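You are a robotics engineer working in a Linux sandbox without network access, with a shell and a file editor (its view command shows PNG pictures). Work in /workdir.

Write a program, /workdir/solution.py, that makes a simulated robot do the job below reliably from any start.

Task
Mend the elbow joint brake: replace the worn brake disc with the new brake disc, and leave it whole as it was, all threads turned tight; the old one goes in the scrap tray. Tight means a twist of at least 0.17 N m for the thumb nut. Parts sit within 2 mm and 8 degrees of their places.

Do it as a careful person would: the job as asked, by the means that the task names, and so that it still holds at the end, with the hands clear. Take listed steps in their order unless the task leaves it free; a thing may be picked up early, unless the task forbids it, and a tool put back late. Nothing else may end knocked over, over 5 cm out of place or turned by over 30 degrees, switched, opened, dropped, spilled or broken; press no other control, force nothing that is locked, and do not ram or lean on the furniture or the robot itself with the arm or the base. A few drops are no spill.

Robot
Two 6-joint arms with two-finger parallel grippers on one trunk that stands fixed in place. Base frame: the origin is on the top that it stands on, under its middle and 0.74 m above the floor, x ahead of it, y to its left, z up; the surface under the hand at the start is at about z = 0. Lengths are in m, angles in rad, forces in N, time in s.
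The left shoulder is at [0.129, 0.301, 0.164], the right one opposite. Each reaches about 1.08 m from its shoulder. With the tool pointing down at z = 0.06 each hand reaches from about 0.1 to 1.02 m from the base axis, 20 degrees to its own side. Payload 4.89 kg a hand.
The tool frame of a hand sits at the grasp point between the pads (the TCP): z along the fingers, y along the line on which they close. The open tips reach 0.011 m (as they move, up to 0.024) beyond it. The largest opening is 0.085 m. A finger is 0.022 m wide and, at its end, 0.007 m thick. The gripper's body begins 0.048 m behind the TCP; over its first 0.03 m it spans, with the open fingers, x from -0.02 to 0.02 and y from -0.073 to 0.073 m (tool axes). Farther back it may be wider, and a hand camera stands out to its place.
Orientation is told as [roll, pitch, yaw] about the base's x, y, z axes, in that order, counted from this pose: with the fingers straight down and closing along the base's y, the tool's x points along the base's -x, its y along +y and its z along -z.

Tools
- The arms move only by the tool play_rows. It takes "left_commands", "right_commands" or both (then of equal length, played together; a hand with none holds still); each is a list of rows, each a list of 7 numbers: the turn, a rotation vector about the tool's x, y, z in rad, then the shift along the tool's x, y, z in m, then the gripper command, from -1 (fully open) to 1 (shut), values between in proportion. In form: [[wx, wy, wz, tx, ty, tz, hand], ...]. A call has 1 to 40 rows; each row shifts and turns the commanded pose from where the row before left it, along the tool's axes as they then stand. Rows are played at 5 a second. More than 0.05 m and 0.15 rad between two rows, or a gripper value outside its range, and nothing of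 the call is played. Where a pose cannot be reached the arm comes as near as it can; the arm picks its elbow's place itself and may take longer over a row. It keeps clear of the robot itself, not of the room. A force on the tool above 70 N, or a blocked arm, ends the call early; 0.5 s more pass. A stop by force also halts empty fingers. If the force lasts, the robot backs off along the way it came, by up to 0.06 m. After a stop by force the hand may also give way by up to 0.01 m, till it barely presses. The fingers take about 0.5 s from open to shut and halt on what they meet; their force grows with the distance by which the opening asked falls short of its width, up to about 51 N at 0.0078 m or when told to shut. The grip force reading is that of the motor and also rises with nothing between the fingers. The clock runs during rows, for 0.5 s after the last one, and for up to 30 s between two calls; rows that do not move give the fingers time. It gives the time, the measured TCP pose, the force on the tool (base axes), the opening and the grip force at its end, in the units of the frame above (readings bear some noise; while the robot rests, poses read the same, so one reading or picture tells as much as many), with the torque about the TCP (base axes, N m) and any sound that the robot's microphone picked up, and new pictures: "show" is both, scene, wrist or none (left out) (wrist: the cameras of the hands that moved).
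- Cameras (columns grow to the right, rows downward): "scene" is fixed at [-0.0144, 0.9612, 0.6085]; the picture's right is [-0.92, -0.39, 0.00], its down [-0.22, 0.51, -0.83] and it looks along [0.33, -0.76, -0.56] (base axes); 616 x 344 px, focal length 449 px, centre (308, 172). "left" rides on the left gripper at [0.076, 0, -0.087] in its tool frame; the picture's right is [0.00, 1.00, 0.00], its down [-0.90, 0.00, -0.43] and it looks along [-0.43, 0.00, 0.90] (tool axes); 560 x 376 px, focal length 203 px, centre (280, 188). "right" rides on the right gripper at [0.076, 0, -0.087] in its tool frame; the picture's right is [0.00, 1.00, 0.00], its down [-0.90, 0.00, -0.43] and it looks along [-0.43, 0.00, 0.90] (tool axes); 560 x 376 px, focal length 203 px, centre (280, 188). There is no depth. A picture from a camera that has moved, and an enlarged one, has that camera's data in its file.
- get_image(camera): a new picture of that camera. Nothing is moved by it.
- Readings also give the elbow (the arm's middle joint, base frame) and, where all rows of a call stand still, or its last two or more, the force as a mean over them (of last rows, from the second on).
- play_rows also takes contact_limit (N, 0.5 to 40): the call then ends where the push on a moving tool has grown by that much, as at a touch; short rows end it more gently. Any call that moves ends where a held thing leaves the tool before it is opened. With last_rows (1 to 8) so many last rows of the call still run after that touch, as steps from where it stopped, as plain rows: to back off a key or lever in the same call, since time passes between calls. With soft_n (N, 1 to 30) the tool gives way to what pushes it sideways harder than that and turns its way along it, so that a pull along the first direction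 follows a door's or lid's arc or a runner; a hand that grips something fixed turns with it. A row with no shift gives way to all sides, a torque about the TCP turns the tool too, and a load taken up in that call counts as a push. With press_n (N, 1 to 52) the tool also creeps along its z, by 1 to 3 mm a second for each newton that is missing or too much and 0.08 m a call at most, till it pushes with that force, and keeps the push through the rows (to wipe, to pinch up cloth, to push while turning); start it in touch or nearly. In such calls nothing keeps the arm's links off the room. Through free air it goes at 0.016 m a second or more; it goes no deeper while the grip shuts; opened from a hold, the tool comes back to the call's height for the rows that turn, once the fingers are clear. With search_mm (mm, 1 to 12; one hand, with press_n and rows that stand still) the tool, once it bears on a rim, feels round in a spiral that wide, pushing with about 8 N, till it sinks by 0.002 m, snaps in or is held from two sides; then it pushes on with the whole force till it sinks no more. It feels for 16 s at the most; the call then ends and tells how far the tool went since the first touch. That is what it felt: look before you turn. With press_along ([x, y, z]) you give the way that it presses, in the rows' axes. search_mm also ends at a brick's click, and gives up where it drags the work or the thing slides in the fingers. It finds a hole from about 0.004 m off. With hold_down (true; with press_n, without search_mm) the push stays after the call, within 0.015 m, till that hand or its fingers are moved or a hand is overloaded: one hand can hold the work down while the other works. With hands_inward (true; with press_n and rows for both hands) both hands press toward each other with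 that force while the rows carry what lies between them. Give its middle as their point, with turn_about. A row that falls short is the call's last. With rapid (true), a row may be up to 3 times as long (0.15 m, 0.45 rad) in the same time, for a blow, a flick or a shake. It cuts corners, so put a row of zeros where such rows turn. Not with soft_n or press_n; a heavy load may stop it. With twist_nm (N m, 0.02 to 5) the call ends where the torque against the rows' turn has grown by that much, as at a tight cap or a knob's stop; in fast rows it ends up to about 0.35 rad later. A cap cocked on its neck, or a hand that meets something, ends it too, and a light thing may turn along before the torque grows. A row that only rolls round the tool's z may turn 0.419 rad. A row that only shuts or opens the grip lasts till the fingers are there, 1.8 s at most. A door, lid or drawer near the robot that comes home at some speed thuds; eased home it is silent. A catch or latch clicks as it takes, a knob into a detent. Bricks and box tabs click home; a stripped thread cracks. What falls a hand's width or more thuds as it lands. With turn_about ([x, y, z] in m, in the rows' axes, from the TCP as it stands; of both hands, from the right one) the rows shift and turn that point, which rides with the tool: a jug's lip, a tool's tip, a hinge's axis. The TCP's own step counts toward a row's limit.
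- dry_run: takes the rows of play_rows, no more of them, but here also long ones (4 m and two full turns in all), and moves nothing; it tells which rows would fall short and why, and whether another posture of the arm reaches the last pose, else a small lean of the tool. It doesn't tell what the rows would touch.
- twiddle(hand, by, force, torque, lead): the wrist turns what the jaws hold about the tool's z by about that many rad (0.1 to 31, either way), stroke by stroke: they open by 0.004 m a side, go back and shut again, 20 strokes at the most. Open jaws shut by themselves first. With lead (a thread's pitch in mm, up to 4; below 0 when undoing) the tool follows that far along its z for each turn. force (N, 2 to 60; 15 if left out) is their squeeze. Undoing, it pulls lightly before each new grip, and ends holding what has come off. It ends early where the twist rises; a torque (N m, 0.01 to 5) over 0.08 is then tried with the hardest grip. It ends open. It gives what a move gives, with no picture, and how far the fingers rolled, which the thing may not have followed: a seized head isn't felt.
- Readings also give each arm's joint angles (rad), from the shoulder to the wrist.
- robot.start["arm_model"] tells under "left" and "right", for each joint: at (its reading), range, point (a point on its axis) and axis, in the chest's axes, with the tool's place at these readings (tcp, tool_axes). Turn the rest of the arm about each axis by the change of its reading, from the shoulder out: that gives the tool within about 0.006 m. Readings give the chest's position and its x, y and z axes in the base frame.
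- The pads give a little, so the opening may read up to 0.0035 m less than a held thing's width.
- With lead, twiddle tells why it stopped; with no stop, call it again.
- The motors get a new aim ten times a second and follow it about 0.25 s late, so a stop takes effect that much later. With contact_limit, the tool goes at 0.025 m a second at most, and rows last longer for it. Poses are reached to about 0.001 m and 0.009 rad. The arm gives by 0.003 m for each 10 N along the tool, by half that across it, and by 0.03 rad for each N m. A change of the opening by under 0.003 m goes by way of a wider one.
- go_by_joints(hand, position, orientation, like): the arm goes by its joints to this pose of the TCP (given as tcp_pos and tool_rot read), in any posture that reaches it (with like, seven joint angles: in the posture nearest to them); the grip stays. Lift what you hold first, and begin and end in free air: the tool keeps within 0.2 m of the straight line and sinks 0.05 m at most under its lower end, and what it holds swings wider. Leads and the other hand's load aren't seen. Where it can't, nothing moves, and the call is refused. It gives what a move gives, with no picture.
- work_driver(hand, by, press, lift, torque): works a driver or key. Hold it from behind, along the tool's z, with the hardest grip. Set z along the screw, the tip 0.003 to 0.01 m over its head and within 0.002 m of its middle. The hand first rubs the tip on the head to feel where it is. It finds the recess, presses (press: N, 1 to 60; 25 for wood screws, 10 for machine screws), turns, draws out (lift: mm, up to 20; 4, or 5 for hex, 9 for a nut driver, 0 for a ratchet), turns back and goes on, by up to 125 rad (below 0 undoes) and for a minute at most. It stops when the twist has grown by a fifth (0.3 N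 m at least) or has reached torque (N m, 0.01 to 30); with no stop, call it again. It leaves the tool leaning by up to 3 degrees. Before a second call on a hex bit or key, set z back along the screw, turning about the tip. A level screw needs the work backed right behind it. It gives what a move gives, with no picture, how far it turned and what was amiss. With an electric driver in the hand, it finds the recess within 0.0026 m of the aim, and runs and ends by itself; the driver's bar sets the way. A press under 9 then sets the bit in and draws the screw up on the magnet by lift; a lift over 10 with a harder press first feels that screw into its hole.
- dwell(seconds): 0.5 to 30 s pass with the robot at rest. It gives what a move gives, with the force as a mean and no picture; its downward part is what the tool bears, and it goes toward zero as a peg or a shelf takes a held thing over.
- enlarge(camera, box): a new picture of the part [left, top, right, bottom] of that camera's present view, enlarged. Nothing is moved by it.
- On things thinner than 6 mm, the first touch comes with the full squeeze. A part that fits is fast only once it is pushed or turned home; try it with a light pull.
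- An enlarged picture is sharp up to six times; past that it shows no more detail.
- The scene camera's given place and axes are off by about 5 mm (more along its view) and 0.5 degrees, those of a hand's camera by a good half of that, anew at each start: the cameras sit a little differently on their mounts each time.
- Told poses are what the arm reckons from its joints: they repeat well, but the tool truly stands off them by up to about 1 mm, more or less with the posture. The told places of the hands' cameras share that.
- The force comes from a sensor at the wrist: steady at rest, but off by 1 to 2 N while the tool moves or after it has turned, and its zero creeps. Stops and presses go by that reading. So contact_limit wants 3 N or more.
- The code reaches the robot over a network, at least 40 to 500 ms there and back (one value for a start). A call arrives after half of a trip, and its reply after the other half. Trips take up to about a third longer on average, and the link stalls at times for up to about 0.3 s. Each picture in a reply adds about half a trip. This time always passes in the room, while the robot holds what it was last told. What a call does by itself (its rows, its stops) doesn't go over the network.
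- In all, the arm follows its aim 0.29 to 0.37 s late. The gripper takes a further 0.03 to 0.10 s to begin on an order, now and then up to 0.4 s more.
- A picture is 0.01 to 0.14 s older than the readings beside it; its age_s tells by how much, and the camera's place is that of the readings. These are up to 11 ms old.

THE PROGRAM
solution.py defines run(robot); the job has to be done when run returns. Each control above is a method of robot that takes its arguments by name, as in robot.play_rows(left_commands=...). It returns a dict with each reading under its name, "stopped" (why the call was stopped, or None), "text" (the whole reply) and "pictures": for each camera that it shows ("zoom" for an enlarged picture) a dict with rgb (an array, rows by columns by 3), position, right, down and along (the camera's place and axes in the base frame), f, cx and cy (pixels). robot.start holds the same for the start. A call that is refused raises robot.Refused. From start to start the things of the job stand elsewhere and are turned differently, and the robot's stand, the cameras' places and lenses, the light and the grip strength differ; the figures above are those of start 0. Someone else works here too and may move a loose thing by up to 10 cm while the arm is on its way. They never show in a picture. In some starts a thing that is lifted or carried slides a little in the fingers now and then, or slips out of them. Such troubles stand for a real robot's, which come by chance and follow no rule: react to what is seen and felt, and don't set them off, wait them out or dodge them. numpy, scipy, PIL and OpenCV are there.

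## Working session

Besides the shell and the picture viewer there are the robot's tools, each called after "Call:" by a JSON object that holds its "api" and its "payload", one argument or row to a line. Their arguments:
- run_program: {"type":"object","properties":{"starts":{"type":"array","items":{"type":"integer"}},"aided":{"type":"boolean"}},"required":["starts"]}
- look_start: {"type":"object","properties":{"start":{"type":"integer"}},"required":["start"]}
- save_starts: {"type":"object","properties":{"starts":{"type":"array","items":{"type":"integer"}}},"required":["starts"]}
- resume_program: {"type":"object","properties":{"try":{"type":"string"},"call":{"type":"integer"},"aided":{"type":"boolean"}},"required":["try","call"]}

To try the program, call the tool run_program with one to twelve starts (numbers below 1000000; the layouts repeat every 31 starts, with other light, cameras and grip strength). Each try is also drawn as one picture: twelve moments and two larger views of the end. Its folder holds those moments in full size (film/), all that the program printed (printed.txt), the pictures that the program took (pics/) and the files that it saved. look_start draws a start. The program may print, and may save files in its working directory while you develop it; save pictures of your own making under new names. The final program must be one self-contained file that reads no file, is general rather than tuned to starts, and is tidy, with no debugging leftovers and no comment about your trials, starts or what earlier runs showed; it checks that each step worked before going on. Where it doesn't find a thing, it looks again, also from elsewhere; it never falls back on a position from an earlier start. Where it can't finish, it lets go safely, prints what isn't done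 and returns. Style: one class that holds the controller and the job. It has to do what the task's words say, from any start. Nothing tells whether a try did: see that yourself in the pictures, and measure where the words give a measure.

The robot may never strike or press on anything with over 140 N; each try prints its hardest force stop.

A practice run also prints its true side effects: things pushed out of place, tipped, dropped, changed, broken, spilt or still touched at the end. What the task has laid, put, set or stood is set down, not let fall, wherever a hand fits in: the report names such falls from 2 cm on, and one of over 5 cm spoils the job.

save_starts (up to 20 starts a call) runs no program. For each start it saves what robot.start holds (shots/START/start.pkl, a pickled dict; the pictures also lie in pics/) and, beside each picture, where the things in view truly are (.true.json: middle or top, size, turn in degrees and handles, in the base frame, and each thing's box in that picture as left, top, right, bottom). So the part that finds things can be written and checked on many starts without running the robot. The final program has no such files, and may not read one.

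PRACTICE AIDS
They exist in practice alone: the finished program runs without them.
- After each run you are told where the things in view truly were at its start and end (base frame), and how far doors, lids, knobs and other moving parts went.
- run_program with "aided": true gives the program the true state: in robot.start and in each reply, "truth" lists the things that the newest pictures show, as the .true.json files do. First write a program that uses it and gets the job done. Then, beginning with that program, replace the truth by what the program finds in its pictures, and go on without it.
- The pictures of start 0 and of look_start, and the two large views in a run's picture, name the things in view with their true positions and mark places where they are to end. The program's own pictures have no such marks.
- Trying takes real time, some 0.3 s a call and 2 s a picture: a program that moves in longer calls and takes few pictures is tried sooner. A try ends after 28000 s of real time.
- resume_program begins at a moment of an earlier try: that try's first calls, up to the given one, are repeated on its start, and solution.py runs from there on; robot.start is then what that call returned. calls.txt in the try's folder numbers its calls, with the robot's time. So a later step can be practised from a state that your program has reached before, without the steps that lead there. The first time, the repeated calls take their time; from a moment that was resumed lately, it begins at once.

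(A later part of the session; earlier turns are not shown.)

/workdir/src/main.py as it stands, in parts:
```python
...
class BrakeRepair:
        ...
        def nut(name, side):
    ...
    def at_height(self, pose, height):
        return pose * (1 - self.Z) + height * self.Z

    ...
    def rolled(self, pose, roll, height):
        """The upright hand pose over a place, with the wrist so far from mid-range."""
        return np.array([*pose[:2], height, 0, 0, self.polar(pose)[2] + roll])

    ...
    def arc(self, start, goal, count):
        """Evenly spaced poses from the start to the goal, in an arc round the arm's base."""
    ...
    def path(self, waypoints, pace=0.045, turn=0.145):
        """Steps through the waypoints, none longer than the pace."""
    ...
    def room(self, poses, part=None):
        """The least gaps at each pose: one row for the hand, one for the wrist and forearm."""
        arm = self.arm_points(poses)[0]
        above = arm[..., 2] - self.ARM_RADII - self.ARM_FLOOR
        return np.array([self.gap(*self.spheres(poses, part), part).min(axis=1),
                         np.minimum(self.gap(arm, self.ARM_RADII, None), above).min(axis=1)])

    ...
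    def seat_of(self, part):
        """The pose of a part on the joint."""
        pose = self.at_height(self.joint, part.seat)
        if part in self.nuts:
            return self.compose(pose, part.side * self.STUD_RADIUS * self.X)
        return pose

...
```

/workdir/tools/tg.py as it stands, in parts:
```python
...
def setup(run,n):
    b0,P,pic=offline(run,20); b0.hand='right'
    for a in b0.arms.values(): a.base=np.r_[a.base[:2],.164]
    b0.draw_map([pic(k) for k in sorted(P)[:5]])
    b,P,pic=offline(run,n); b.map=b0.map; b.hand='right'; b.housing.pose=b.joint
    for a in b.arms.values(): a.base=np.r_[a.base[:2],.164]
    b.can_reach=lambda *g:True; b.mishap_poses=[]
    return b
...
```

```bash
cd /workdir && grep -B7 "^DROP" runs/029_start48/log.txt | cut -c1-170; echo; echo "carry heights (set_down/put_on travels while holding), run 028 and 029:"; grep -hE "set_down/travel n[0-9]+  " runs/028_start*/log.txt | sed -E 's/.*p=[-0-9.]+,[-0-9.]+,([0-9]+).*w=([0-9]+).*/\2 \1/' | awk '{print $1, int($2/20)*20}' | sort -n | uniq -c | tr '\n' ';'; echo; cat > tools/t3.py <<'E'
import sys; sys.path[:0]=['tools','.']
from tg import *
b=setup('029_start48',150); nut=b.nuts[1]; nut.mounted=False; b.held=nut; nut.in_hand=-.027*b.Z
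s=b.seat_of(nut); a=b.rolled(s,2.9,.136); g=np.array([.327,.1436,.136,0,0,1.174])
for h in (.136,.196):
    P=b.arc(b.at_height(a,h),b.at_height(g,h),30); print(h,(b.room(P,nut)*1000).round().astype(int))
E
OMP_NUM_THREADS=1 python tools/t3.py
```

```text
 173 t321 r regrip/settle n1  p=273.0,238.7,115.6 r=0.002,-0.001,-1.836 F=0,0,-0 Tz=-0.02 w=31.5
 174 t322 r close_on/set_fingers n1  p=273.0,238.6,115.6 r=0.002,-0.001,-1.836 F=0,0,1 Tz=-0.03 w=22.8
 175 t326 r unscrew/twist n15  p=273.0,238.3,116.1 r=-0.001,-0.003,-2.325 F=-3,7,-6 Tz=-0.03 w=22.8
 176 t328 r on_thread/rise n3  p=272.9,238.4,120.2 r=-0.001,-0.003,-2.325 F=-3,6,-5 Tz=-0.03 w=22.8
 177 t329 r lift/lift n5 conta=30 p=272.7,238.2,136.4 r=-0.001,-0.003,-2.325 F=0,-0,-1 Tz=-0.02 w=22.8
 180 t331 r set_down/travel n3  p=272.7,237.9,196.4 r=-0.001,-0.003,-2.325 F=-0,-0,-1 Tz=-0.03 w=22.8
 181 t336 r set_down/travel n20  p=327.0,143.5,196.7 r=0.006,0.001,1.173 F=0,-1,1 Tz=-0.02 w=34.8 heard: thud
DROP second thumb nut from joint [54.0, -131.0, 169.0] TRUE [0.273, 0.155, 0.008] y-98.0 t0 [0.0, 0.015]

carry heights (set_down/put_on travels while holding), run 028 and 029:
      2 0 120;     26 22 120;      4 22 60;      2 27 120;     12 28 120;     12 35 180;     15 57 120;      2 57 180;
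0.136 [[ 24  23  22  22  22  22  22  22  22  23  24  25  27  29  35  38  40  36  24  23  18  13  10  11  13  17  22  32  37  43  43]
 [221 221 221 221 221 221 221 222 222 222 222 223 223 224 224 225 225 226 227 227 228 229 230 231 232 233 234 235 236 237 238]]
0.196 [[ 82  82  79  72  66  59  54  48  46  39  39  39  41  43  45  47  57  53  43  43  38  33  30  31  29  32  34  42  46  54  55]
 [281 281 281 281 281 281 281 282 282 282 282 283 283 283 284 284 285 285 286 286 287 288 288 289 290 291 291 292 293 294 295]]
```

```bash
cd /workdir && grep -n "def route" -A26 src/main.py && grep -n "def is_clear" -A12 src/main.py && grep -n "def find_lying" -A42 src/main.py && grep -n "def close_on" -A10 src/main.py
```

```text
418:    def route(self, goal):
419-        """Waypoints from here to over the goal; a part that is being righted is kept low."""
420-        safe = self.safe_height()
421-        low = max(self.arm.aim[2], goal[2]) if self.held and self.held.lost else safe
422-        routes = [[self.at_height(pose, max(pose[2], height)) for pose in (self.arm.aim, goal)]
423-                  for height in (*np.arange(low, safe, 0.015), *safe + np.arange(4) * 0.06)]
424-        return next((route for route in routes if self.is_clear(self.arc(*route, 30))), routes[-4])
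425-
426-    def travel(self, goal, opening=None):
427-        """Go to the goal over the things on the bench, feeling the way down among them."""
428-        up, over = self.route(goal)
429-        pace = 0.025 if self.held else 0.045
430-        if up[2] > self.arm.aim[2]:
431-            self.play(self.path([up], pace))
432-        self.play(self.path([over], pace))
433-        if opening and opening != self.arm.opening:
434-            self.set_fingers(opening)
435-        if goal[2] < over[2] and self.feel_way(goal, 8):
436-            raise self.Mishap(f'the {self.hand} hand met something on its way down')
437-
438-    def feel_way(self, goal, force):
439-        """Go slowly to the goal; tell whether a touch of this force came first."""
440-        return self.play(self.path([goal], 0.004), contact_limit=force)
441-
442-    def can_reach(self, goal, *onward):
443-        """Whether the arm can travel to the goal, and go on from there to further poses."""
444-        steps = self.path([*self.route(goal), goal, *onward], 0.06, 0.3)
852:    def is_clear(self, poses):
853-        """Whether the hand and its load keep off the bench and what is on it at all the poses."""
854-        if self.map is None:
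855-            return True
856-        points, radii = self.spheres(poses, self.held)
857-        gaps = [self.room(poses, self.held), points[..., 2] - radii]
858-        if self.held:
859-            load = self.placed(self.held.hull, self.compose(poses, self.held.in_hand))
860-            gaps += [self.gap(load, 0, self.held), load[..., 2]]
861-        return min(gap.min() for gap in gaps) > 0.006
862-
863-    def choose(self, poses, part, cost=0.0):
864-        """The hand pose with enough room and the least cost that the arm can reach, if any."""
926:    def find_lying(self, part):
927-        """Look closely at the likeliest places; the longer the search, the less match will do."""
928-        tried, pose, match = [], None, 0
929-        for viewpoints, enough in ((self.views_of(part.pose), 0.1), (self.VIEWPOINTS, 0.07),
930-                                   (self.MORE_VIEWPOINTS, 0.035)):
931-            pictures = self.look_from(viewpoints)
932-            places = (self.candidates(part, pictures, part.pose, 0.5, [0])
933-                      + self.candidates(part, pictures, self.joint, 0.09, np.arange(2, 10) / 100))
934-            for place, _ in sorted(places, key=lambda entry: -entry[1])[:4]:
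935-                if match < 0.14 and not (self.is_other(place, part)
936-                                         or any(self.apart(place, old) < 0.006 for old in tried)):
937-                    tried.append(place)
938-                    pose, match = max((pose, match), self.examine(part, place), key=lambda f: f[1])
939-            if match > enough:
940-                pose[5] = pose[5] if part.period else part.pose[5]
941-                lowest = self.heights(part.hull, pose).min()
942-                stands = self.tilt(pose) < 0.08 and lowest < 0.002
943-                part.pose = self.standing(pose, 0) if stands else pose - min(lowest, 0) * self.Z
944-                return True
945-        return False
946-
947-    def examine(self, part, place):
948-        """The pose and match of a part at a place where it may lie, from close-ups."""
949-        close_ups = self.look_from(self.views_of(place), place, part, 0.025)
950-        floors = np.arange(max(place[2] - 0.03, -0.004), place[2] + 0.03, 0.003)
951-        closer = self.candidates(part, close_ups, place, part.radius + 0.04, floors)
952-        return self.fit_any_way(close_ups, part, closer[0][0]) if closer else (place, 0)
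953-
954-    def has_room(self, part, pose):
955-        """Whether a part could be at this pose, neither in the bench nor in something else."""
956-        middle = np.array([0, 0, part.height / 2])
957-        core = self.placed(middle + 0.8 * (part.hull - middle), pose[None])
958-        return (self.heights(part.rims[0], pose).min() > -0.003
959-                and self.gap_on_map(core.mean(axis=1))[0] > part.height / 2 - 0.018
960-                and self.gap(core, 0, part).min() > -0.004 and not self.is_other(pose, part))
961-
962-    def inspect(self, part, guess):
963-        """A close look at a part that should stand at the guess."""
964-        pose, share = self.fit_upright(self.picture(guess, part), part, guess, 0.004)
965-        if share < 0.45:
966-            raise self.Mishap(f'the {part.name} is not where it was expected')
967-        return pose
968-
1043:    def close_on(self, part):
1044-        self.set_fingers(0.0)
1045-        if abs(self.reading('grip_width') - part.width) > 0.0016:
1046-            raise self.Mishap(f'the fingers did not close on the {part.name}')
1047-        self.held = part
1048-        part.in_hand = self.compose(self.invert(self.tool()), part.pose)
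1049-        if abs(part.in_hand[1]) < 0.01:
1050-            part.in_hand[1] = 0
1051-
1052-    def lift(self):
1053-        """Draw the held part slowly off what it rests on."""
```

```bash
cd /workdir; wc -l src/main.py solution.py; ls; cat tools/ed.py; sed -n 1,420p src/main.py
```

```text
  1415 src/main.py
  1534 solution.py
  2949 total
pics
runs
shots
solution.py
src
start0
tools
v
s=open('/workdir/src/main.py').read()
def rep(a,b,n=1):
    global s
    assert s.count(a)==n,(a,s.count(a)); s=s.replace(a,b)
def between(a,b,new):
    global s
    i=s.index(a); j=s.index(b,i); s=s[:i]+new+s[j:]
def save():
    open('/workdir/src/main.py','w').write(s)
    open('/workdir/solution.py','w').write(s+open('/workdir/tools/dbg.py').read())
"""Mend the elbow joint brake: swap the worn disc for the new one and close the joint again.

A pose is six numbers in the base frame: x, y, z, the lean as a rotation vector about x and y,
and the yaw. A part's pose is that of the middle of its foot. A hand's pose is that of its TCP,
without lean when the fingers point straight down; they close along its y, and its camera is on
its -x side. The right hand looks and works; the left one carries what is beyond its reach.
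Lengths are in m, angles in rad.
"""
from itertools import product
from types import SimpleNamespace

import cv2
import numpy as np
from scipy.optimize import least_squares
from scipy.spatial.transform import Rotation


class BrakeRepair:
    """The controller of the two arms, their eyes, and the steps of the job."""

    class Mishap(Exception):
        """A step went wrong; it may be tried again."""

    X, Y, Z, LEAN_X, LEAN_Y, YAW = np.eye(6)
    TOOL_SIGNS = np.array([-1.0, 1.0, -1.0])    # hand axes to tool axes
    CAMERA_PLACE = np.array([-0.076, 0, 0.087])  # in hand axes
    ROUND, SQUARE = 2, np.inf                   # shapes, as the norm that gives the radius
    HAND_SPHERES = ((0, 0.053, 0.035, 0.022), (0, -0.053, 0.035, 0.022), (-0.072, 0, 0.1, 0.026),
                    (0, 0, 0.1, 0.055), (0, 0, 0.19, 0.055))    # behind the fingers: middle, radius
    ARM_RADII = np.array([0.06, 0.06, 0.085, 0.06, 0.06])       # round its points
    ARM_FLOOR = 0.045                           # the arm stays above small things, seen or not
    ARM_LENGTH = 0.817                          # upper arm and forearm
    WRIST_OFFSET = 0.133                        # of the tool from the plane of its arm
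    ROLL_RANGE = 2.9                            # of the wrist, to either side
    LEAN_RANGE = (-0.85, 1.18)                  # near the bench: camera down, camera up
    REACH = (0.21, 0.87)                        # from an arm's base, with the tool upright
    WIDE_OPEN = 0.085
    APPROACH = 0.035                            # the last of the way to a part, along the fingers
    FINGER_EDGE = 0.011                         # beside the TCP
    BRAKE_HEIGHT = 0.098                        # of the joint without its cover
    STUD_RADIUS = 0.036                         # from the joint's axis
    THREAD_PITCH, THREAD_LENGTH = 0.001, 0.006
    TIGHT = 0.17                                # N m
    FROM_EDGE = 0.2                             # parts are best set down so far in on the bench
    CELL, LAYER, TALLEST = 0.005, 0.02, 0.3     # of the map of the bench
    BENCH = (np.arange(-0.05, 0.75, CELL), np.arange(-0.3, 0.8, CELL))
    VIEWPOINTS = np.array([(0.30, 0.02, 0.32, 0, 0, 1.57), (0.38, 0.18, 0.30, 0, 0, 3.14),
                           (0.27, 0.31, 0.27, 0, 0, 1.57), (0.17, 0.25, 0.32, 0, 0, 0.0),
                           (0.20, 0.30, 0.28, 0, 0, -1.2)])
    MORE_VIEWPOINTS = np.array([(0.42, 0.10, 0.36, 0, 0, 0.6), (0.24, 0.12, 0.36, 0, 0, 2.8),
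                                (0.36, 0.26, 0.30, 0, 0, 2.2)])
    COVER_VIEWS = ((-2.1, 0.19), (0, 0.19), (2.1, 0.19))        # over the joint: roll, height
    BRAKE_VIEWS = ((0, 0.22), (-2.6, 0.17), (-2.6, 0.135), (-0.9, 0.135), (0.9, 0.135),
                   (2.6, 0.135))

    def __init__(self, robot):
        self.robot = robot
        self.readings = dict(robot.start)
        self.arms = {}
        for self.hand in ('right', 'left'):
            self.arms[self.hand] = self.describe_arm()
        self.camera_error = np.zeros(6)
        self.mat_colour = None
        self.held = None
        self.map = None
        self.joint = None
        self.mishap_poses = []
        self.describe_parts()

    # ---------------------------------------------------------------- what things look like

    def describe_arm(self):
        """Where the present arm stands, and how its camera sits on the hand."""
        start = self.robot.start
        picture, tool = start['pictures'][self.hand], self.told_tool()
        return SimpleNamespace(
            base=np.add(start['chest position'], start['arm_model'][self.hand]['point'][0]),
            side=1 if self.hand == 'left' else -1, aim=tool, opening=self.WIDE_OPEN,
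            picture=picture, offsets=[self.tool_in(picture) - tool],
            camera={axis: self.frame(tool).inv().apply(picture[axis])
                    for axis in ('right', 'down', 'along')})

    def describe_parts(self):
        """Sizes, looks, grips and present state of the parts.

        seat: the height of a part's foot on the joint. period: the turn that leaves it the same.
        solids: tubes as shape, shift to both sides along x, inner and outer radius, bottom, top.
        looks: for each way of lying, rings of colour as tone, inner and outer radius, height.
        edges: those seen from above. rims: the round edges, from whichever side.
        pinches: lines on which the pads can hold, as middle, length, the part's width there, and
        the opening for it; the fingers close along the middle's y, and the line runs along its z.
        grip: the TCP's height when the part is held upright.
        topples_from: the tilt beyond which it is better laid on its side than let go.
        mounted: it is on its seat. lost: it may lie any way up. fell: it was not set down.
        """
        def part(name, solids=(), pinches=((0,) * 4,), **features):
            hull = [self.circle(outer, height, 16, x)[0] for _, shift, _, outer, *heights in solids
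                    for height in heights for x in {shift, -shift}]
            return SimpleNamespace(**{
                'name': name, 'pose': None, 'mounted': True, 'lost': False, 'fell': False,
                'period': 0, 'topples_from': np.pi, 'solids': solids,
                'hull': np.reshape(hull, (-1, 3)), 'pinches': pinches,
                'width': pinches[0][2], 'opening': pinches[0][3], **features})

        def rims(*circles):
            return np.hstack([self.circle(radius, height, 32) for radius, height in circles])

        def nut(name, side):
            return part(
                name, side=side, seat=0.0823, height=0.0145, radius=0.0115, grip=0.027,
                pinches=((0.009 * self.Z, 0.011, 0.0228, 0.038),
                         (0.007 * self.Z + across, 0.01, 0.015, 0.028)),
                solids=((self.ROUND, 0, 0, 0.0109, 0.0037, 0.0145),
                        (self.ROUND, 0, 0, 0.0066, 0, 0.0145)),
                looks=[(('brass', 0.004, 0.010, 0.0145), ('not brass', 0.018, 0.024, 0.007))],
                edges=np.hstack([self.circle(0.011, 0.0145, 48), self.circle(0.00413, 0.0145, 24)]),
                rims=rims((0.0111, 0.0145), (0.011, 0.0037), (0.0066, 0), (0.004, 0.0148),
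                          (0.0033, 0)))

        def disc(name, tone, mounted):
            return part(
                name, mounted=mounted, seat=0.0497, height=0.016, radius=0.028, grip=0.034,
                period=np.pi / 3,
                pinches=((0.0116 * self.Z, 0.009, 0.0281, 0.046),
                         (0.0036 * self.Z, 0.007, 0.056, 0.072),
                         (0.022 * self.Y + 0.0036 * self.Z + across, 0.01, 0.0072, 0.032)),
                solids=((self.ROUND, 0, 0, 0.0279, 0, 0.0072),
                        (self.ROUND, 0, 0, 0.0138, 0, 0.016)),
                looks=[((tone, 0.017, 0.026, 0.007), ('not warm', 0, 0.012, 0.016),
                        (f'not {tone}', 0.032, 0.040, 0.004))],
                edges=np.hstack([self.circle(0.0279, 0.0072, 48), self.circle(0.0138, 0.016, 24),
                                 self.hexagon(0.01845, 0.016), self.hexagon(0.0164, 0.015)]),
                rims=rims((0.0279, 0.0072), (0.0279, 0), (0.0138, 0.016), (0.0137, 0)))

        across = np.pi / 2 * self.LEAN_X
        self.cover = part(
            'cover', seat=0.044, height=0.078, radius=0.0525, grip=0.087, topples_from=0.6,
            pinches=((0.075 * self.Z, 0.004, 0.0355, 0.06),
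                     (0.051 * self.Y + 0.01 * self.Z, 0.016, 0.0045, 0.024)),
            solids=((self.ROUND, 0, 0.0493, 0.052, 0, 0.0596),
                    (self.ROUND, 0, 0, 0.0514, 0.0566, 0.0596),
                    (self.ROUND, 0, 0, 0.015, 0.0566, 0.0766),
                    (self.ROUND, 0, 0, 0.0177, 0.072, 0.0766)),
            looks=[(('grey', 0, 0.046, 0.06), ('mat', 0.058, 0.068, 0.06)),
                   (('not mat', 0, 0.046, 0.055), ('not warm', 0, 0.046, 0.055),
                    ('mat', 0.075, 0.09, 0.055))],
            edges=np.hstack([self.circle(0.0514, 0.0596, 96), self.circle(0.018, 0.0766, 24)]),
            rims=rims((0.0517, 0.0596), (0.0524, 0), (0.018, 0.0766), (0.0493, 0),
                      (0.0492, 0.0566), (0.018, 0.072)))
        coil = np.hstack([self.circle(0.02505, 0.0238, 48), self.circle(0.01786, 0.0238, 36)])
        ears = np.hstack([self.circle(0.0038, 0.0232, 16, self.STUD_RADIUS),
                          self.line((0.032, 0.009), (0.042, 0.009), 0.0232),
                          self.line((0.032, -0.009), (0.042, -0.009), 0.0232),
                          self.line((0.046, -0.005), (0.046, 0.005), 0.0232)])
        self.magnet = part(
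            'magnet', seat=0.0582, height=0.024, radius=0.047, grip=0.027, period=np.pi,
            pinches=((0.012 * self.Z, 0.018, 0.0576, 0.078),
                     (0.022 * self.Y + 0.012 * self.Z + across, 0.012, 0.0238, 0.04)),
            solids=((self.ROUND, 0, 0.015, 0.029, 0, 0.0238),
                    (self.SQUARE, 0.037, 0, 0.009, 0.016, 0.0232)),
            looks=[(('warm', 0.019, 0.0235, 0.024), ('not warm', 0, 0.013, 0.024),
                    ('not warm', 0.030, 0.036, 0.024)),
                   (('black', 0, 0.018, 0.024), ('not black', 0.05, 0.06, 0.024))],
            edges=np.hstack([coil, ears, ears * (-1, -1, 1)]),
            rims=rims((0.02505, 0.0238), (0.01786, 0.0238), (0.029, 0.0234), (0.029, 0.0005),
                      (0.015, 0.0005)))
        self.nuts = (nut('first thumb nut', 1), nut('second thumb nut', -1))
        self.worn_disc = disc('worn disc', 'dull', True)
        self.new_disc = disc('new disc', 'warm', False)
        rim = np.hstack([self.line((-0.045, 0.05), (0.045, 0.05), 0.022, 16),
                         self.line((0.055, -0.04), (0.055, 0.04), 0.022, 16)])
        self.tray = part(
            'scrap tray', mounted=False, height=0.022, floor=0.004, radius=0.07, period=np.pi,
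            solids=((self.SQUARE, 0.005, 0.044, 0.05, 0, 0.022),
                    (self.SQUARE, 0.005, 0, 0.05, 0, 0.004)),
            looks=[(('red', 0, 0.05, 0.012), ('not warm', 0.08, 0.09, 0.012))],
            edges=np.hstack([rim, rim * (-1, -1, 1)]))
        self.housing = part(
            'housing', seat=0,
            solids=((self.SQUARE, 0, 0, 0.065, 0, 0.006),
                    (self.ROUND, 0, 0, 0.0525, 0, 0.0497),
                    (self.ROUND, 0, 0, 0.009, 0, 0.0645),
                    (self.ROUND, self.STUD_RADIUS, 0, 0.004, 0, 0.091)))
        self.shaft = part(
            'shaft', radius=0.02, height=0.065, period=np.pi / 3,
            edges=np.hstack([self.hexagon(0.013, 0.0645), self.hexagon(0.016, 0.0626)]))
        on_stud = self.nuts[0].edges + (self.STUD_RADIUS, 0, self.nuts[0].seat)
        self.brake = part(
            'brake', radius=0.055, height=0.09, period=np.pi,
            edges=np.hstack([coil + (0, 0, self.magnet.seat), on_stud, on_stud * (-1, -1, 1)]))
        self.parts = (self.cover, *self.nuts, self.magnet, self.worn_disc, self.new_disc)

    @staticmethod
    def circle(radius, height, count, x=0.0):
        """Edges are points, each paired with one a little farther along."""
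        angles = np.linspace(0, 2 * np.pi, count, endpoint=False) + [[0], [0.01]]
        return np.stack([x + radius * np.cos(angles), radius * np.sin(angles),
                         np.full_like(angles, height)], axis=-1)

    @staticmethod
    def line(start, end, height, count=6):
        points = np.linspace((*start, height), (*end, height), count)
        return np.stack([points, points + 0.01 * (points[1] - points[0])])

    @classmethod
    def hexagon(cls, across_flats, height):
        flat = cls.line((across_flats / 2, -0.22 * across_flats),
                        (across_flats / 2, 0.22 * across_flats), height)
        return np.hstack([flat @ Rotation.from_euler('z', k * np.pi / 3).as_matrix()
                          for k in range(6)])

    # ---------------------------------------------------------------- geometry

    @staticmethod
    def wrap(angle, period=2 * np.pi):
        return (angle + period / 2) % period - period / 2

    @staticmethod
    def grid(*axes):
        """Every combination of the axes' values, as one column for each axis."""
        return [values.reshape(-1, 1) for values in np.meshgrid(*axes)]

    @staticmethod
    def frame(pose):
        return (Rotation.from_rotvec(pose[..., 3:] * (1, 1, 0))
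                * Rotation.from_rotvec(pose[..., 3:] * (0, 0, 1)))

    @staticmethod
    def pose_of(position, frame):
        _, _, z, w = np.moveaxis(frame.as_quat(), -1, 0)
        yaw = np.multiply.outer(2 * np.arctan2(z * np.copysign(1, w), abs(w)), (0, 0, 1))
        lean = (frame * Rotation.from_rotvec(-yaw)).as_rotvec() * (1, 1, 0)
        return np.concatenate(np.broadcast_arrays(position, lean + yaw), axis=-1)

    def compose(self, outer, *inners):
        for inner in inners:
            frame = self.frame(outer)
            outer = self.pose_of(outer[..., :3] + frame.apply(inner[..., :3]),
                                 frame * self.frame(inner))
        return outer

    def invert(self, pose):
        frame = self.frame(pose).inv()
        return self.pose_of(-frame.apply(pose[..., :3]), frame)

    def placed(self, points, poses):
        """The points of a thing at each of the poses."""
        return (np.einsum('nij,...mj->...nmi', self.frame(poses).as_matrix(), points)
                + poses[:, None, :3])

    def eyes(self, poses):
        """The camera's place at each of the hand poses."""
        return self.placed(self.CAMERA_PLACE[None], poses)[:, 0]

    def at_height(self, pose, height):
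        return pose * (1 - self.Z) + height * self.Z

    def standing(self, pose, height):
        return self.at_height(pose * (self.X + self.Y + self.YAW), height)

    @staticmethod
    def apart(one, other):
        return np.linalg.norm(one[..., :2] - other[..., :2], axis=-1)

    @staticmethod
    def tilt(pose):
        return np.linalg.norm(pose[..., 3:5], axis=-1)

    def heights(self, points, pose):
        """The heights of the points of a thing at a pose."""
        return self.placed(points, pose[None])[0, :, 2]

    def outside(self, part, pose, points):
        """How far the points lie outside a part at a pose; below zero within it."""
        points = (points - pose[:3]) @ self.frame(pose).as_matrix()
        distances = []
        for shape, shift, inner, outer, bottom, top in part.solids:
            radius = np.linalg.norm(abs(points[..., :2]) - (shift, 0), shape, axis=-1)
            beside = np.maximum(radius - outer, inner - radius if inner else -1)
            above = np.maximum(points[..., 2] - top, bottom - points[..., 2])
            distances.append(np.where(np.minimum(beside, above) > 0, np.hypot(beside, above),
                                      np.maximum(beside, above)))
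        return np.min(distances, axis=0)

    def polar(self, pose):
        """Distance and bearing from the arm's base, and the yaw at mid-range of the wrist."""
        x, y = np.moveaxis(pose[..., :2] - self.arm.base[:2], -1, 0)
        distance, bearing = np.hypot(x, y), np.arctan2(y, x)
        offset = np.arcsin(np.minimum(self.WRIST_OFFSET / np.maximum(distance, 1e-6), 1))
        return distance, bearing, bearing + self.arm.side * offset

    def roll(self, pose):
        return self.wrap(pose[..., 5] - self.polar(pose)[2])

    def rolled(self, pose, roll, height):
        """The upright hand pose over a place, with the wrist so far from mid-range."""
        return np.array([*pose[:2], height, 0, 0, self.polar(pose)[2] + roll])

    def around_base(self, distance, bearing, height):
        place = self.arm.base[:2] + distance * np.array([np.cos(bearing), np.sin(bearing)])
        return self.rolled(place, 0, height)

    def in_reach(self, pose, hand, margin=0.0):
        distance = self.apart(pose, self.arms[hand].base)
        return (self.REACH[0] + margin <= distance) & (distance <= self.REACH[1] - margin)

    def finger_tip(self, opening):
        """How far the fingers reach beyond the TCP."""
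        return 0.0237 - 0.013 * (opening / self.WIDE_OPEN) ** 2.7

    def spheres(self, poses, part):
        """Middles and radii of spheres that fill the hand at each pose, open and on a part."""
        openings = (part.width, part.opening) if part else (self.WIDE_OPEN,)
        x, side, opening, up = self.grid((-0.0075, 0, 0.0075), (-1, 1), openings,
                                         (0.0035, 0.011, 0.022))
        fingers = np.hstack([x, side * (opening / 2 + 0.0035), up - self.finger_tip(openings[0]),
                             np.full_like(x, 0.0035)])
        spheres = np.vstack([fingers, self.HAND_SPHERES])
        return self.placed(spheres[:, :3], poses), spheres[:, 3]

    def arm_points(self, poses):
        """For each hand pose, the wrist's joints and two forearm points; and the arm's stretch."""
        up = self.frame(poses).apply((0, 0, 1))
        last = poses[:, :3] + 0.242 * up
        across = self.frame(np.outer(self.polar(last)[2], self.YAW)).apply((0, 1, 0))
        back = np.cross(up, across)
        middle = last + 0.1 * back / np.linalg.norm(back, axis=1, keepdims=True)
        first = middle + self.arm.side * self.WRIST_OFFSET * across
        stretch = np.linalg.norm(self.arm.base - first, axis=1, keepdims=True) / self.ARM_LENGTH
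        bend = Rotation.from_rotvec(np.arccos(np.minimum(stretch, 1)) * across)
        step = bend.apply(self.arm.base - first) / stretch / 8
        points = np.stack([last, middle, first, first + step, first + 2 * step], axis=1)
        return points, stretch[:, 0]

    # ---------------------------------------------------------------- controller

    @property
    def arm(self):
        return self.arms[self.hand]

    def reading(self, name):
        return np.array(self.readings[f'{self.hand}_{name}'])

    def told_tool(self):
        return self.pose_of(self.reading('tcp_pos'),
                            Rotation.from_euler('xyz', self.reading('tool_rot')))

    def tool_in(self, picture):
        """The hand's pose as the place of its camera tells it."""
        tool = self.told_tool()
        return np.r_[picture['position'] - self.frame(tool).apply(self.CAMERA_PLACE), tool[3:]]

    def tool(self):
        """The hand's pose, set right by its mean offset from where the pictures have it."""
        return self.told_tool() + np.mean(self.arm.offsets, axis=0)

    def call(self, control, **arguments):
        reply = getattr(self.robot, control)(**arguments)
        self.readings.update(reply)
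        return reply

    def commands(self, steps):
        """Rows for steps, each a pose as seen from the one before."""
        steps = np.array(steps)
        rows = np.c_[self.frame(steps).as_rotvec() * self.TOOL_SIGNS,
                     steps[:, :3] * self.TOOL_SIGNS,
                     np.full(len(steps), 1 - 2 * self.arm.opening / self.WIDE_OPEN)]
        return {f'{self.hand}_commands': rows.tolist()}

    def play(self, steps, **options):
        """Make the steps; tell whether the touch given in the options ended them."""
        for first in range(0, len(steps), 40):
            batch = steps[first:first + 40]
            reply = self.call('play_rows', **self.commands(batch), **options)
            stop = reply['stopped'] or ('out of reach' if 'out of reach' in reply['text'] else '')
            self.arm.aim = self.tool() if stop else self.compose(self.arm.aim, *batch)
            if self.held and ('left the tool' in stop
                              or self.reading('grip_width') < 0.6 * self.held.width):
                part, self.held = self.held, None
                part.pose = self.compose(self.tool(), part.in_hand)
                part.mounted, part.fell = False, True
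                raise self.Mishap(f'the {part.name} slipped out of the fingers')
            if stop and 'contact_limit' in options:
                return True
            if stop:
                raise self.Mishap(f'the {self.hand} arm fell short of its pose: {stop}')
        return False

    def arc(self, start, goal, count):
        """Evenly spaced poses from the start to the goal, in an arc round the arm's base."""
        ends = [(*self.polar(pose)[:2], *pose[2:5], self.roll(pose)) for pose in (start, goal)]
        poses = np.linspace(*ends, count + 1)
        distances, bearings = poses[:, :1], poses[:, 1]
        poses[:, :2] = self.arm.base[:2] + distances * np.c_[np.cos(bearings), np.sin(bearings)]
        poses[:, 5] += self.polar(poses)[2]
        return poses

    def path(self, waypoints, pace=0.045, turn=0.145):
        """Steps through the waypoints, none longer than the pace."""
        path = []
        for start, goal in zip([self.arm.aim, *waypoints], waypoints):
            for count in range(1, 200):
                poses = self.arc(start, goal, count)
                steps = self.compose(self.invert(poses[:-1]), poses[1:])
                if (self.frame(steps).magnitude().max() <= turn
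                        and np.linalg.norm(steps[:, :3], axis=1).max() <= pace):
                    break
            path += list(steps)
        return path

    def safe_height(self):
        """The least height at which the hand and its load pass over everything on the bench."""
        tops = [self.heights(part.hull, part.pose).max() for part in self.parts
                if part.pose is not None and part is not self.held]
        hanging = self.held.grip + 0.011 if self.held else self.finger_tip(0) + 0.012
        return max(self.BRAKE_HEIGHT, *tops, 0) + hanging

    def route(self, goal):
        """Waypoints from here to over the goal; a part that is being righted is kept low."""
        safe = self.safe_height()
```

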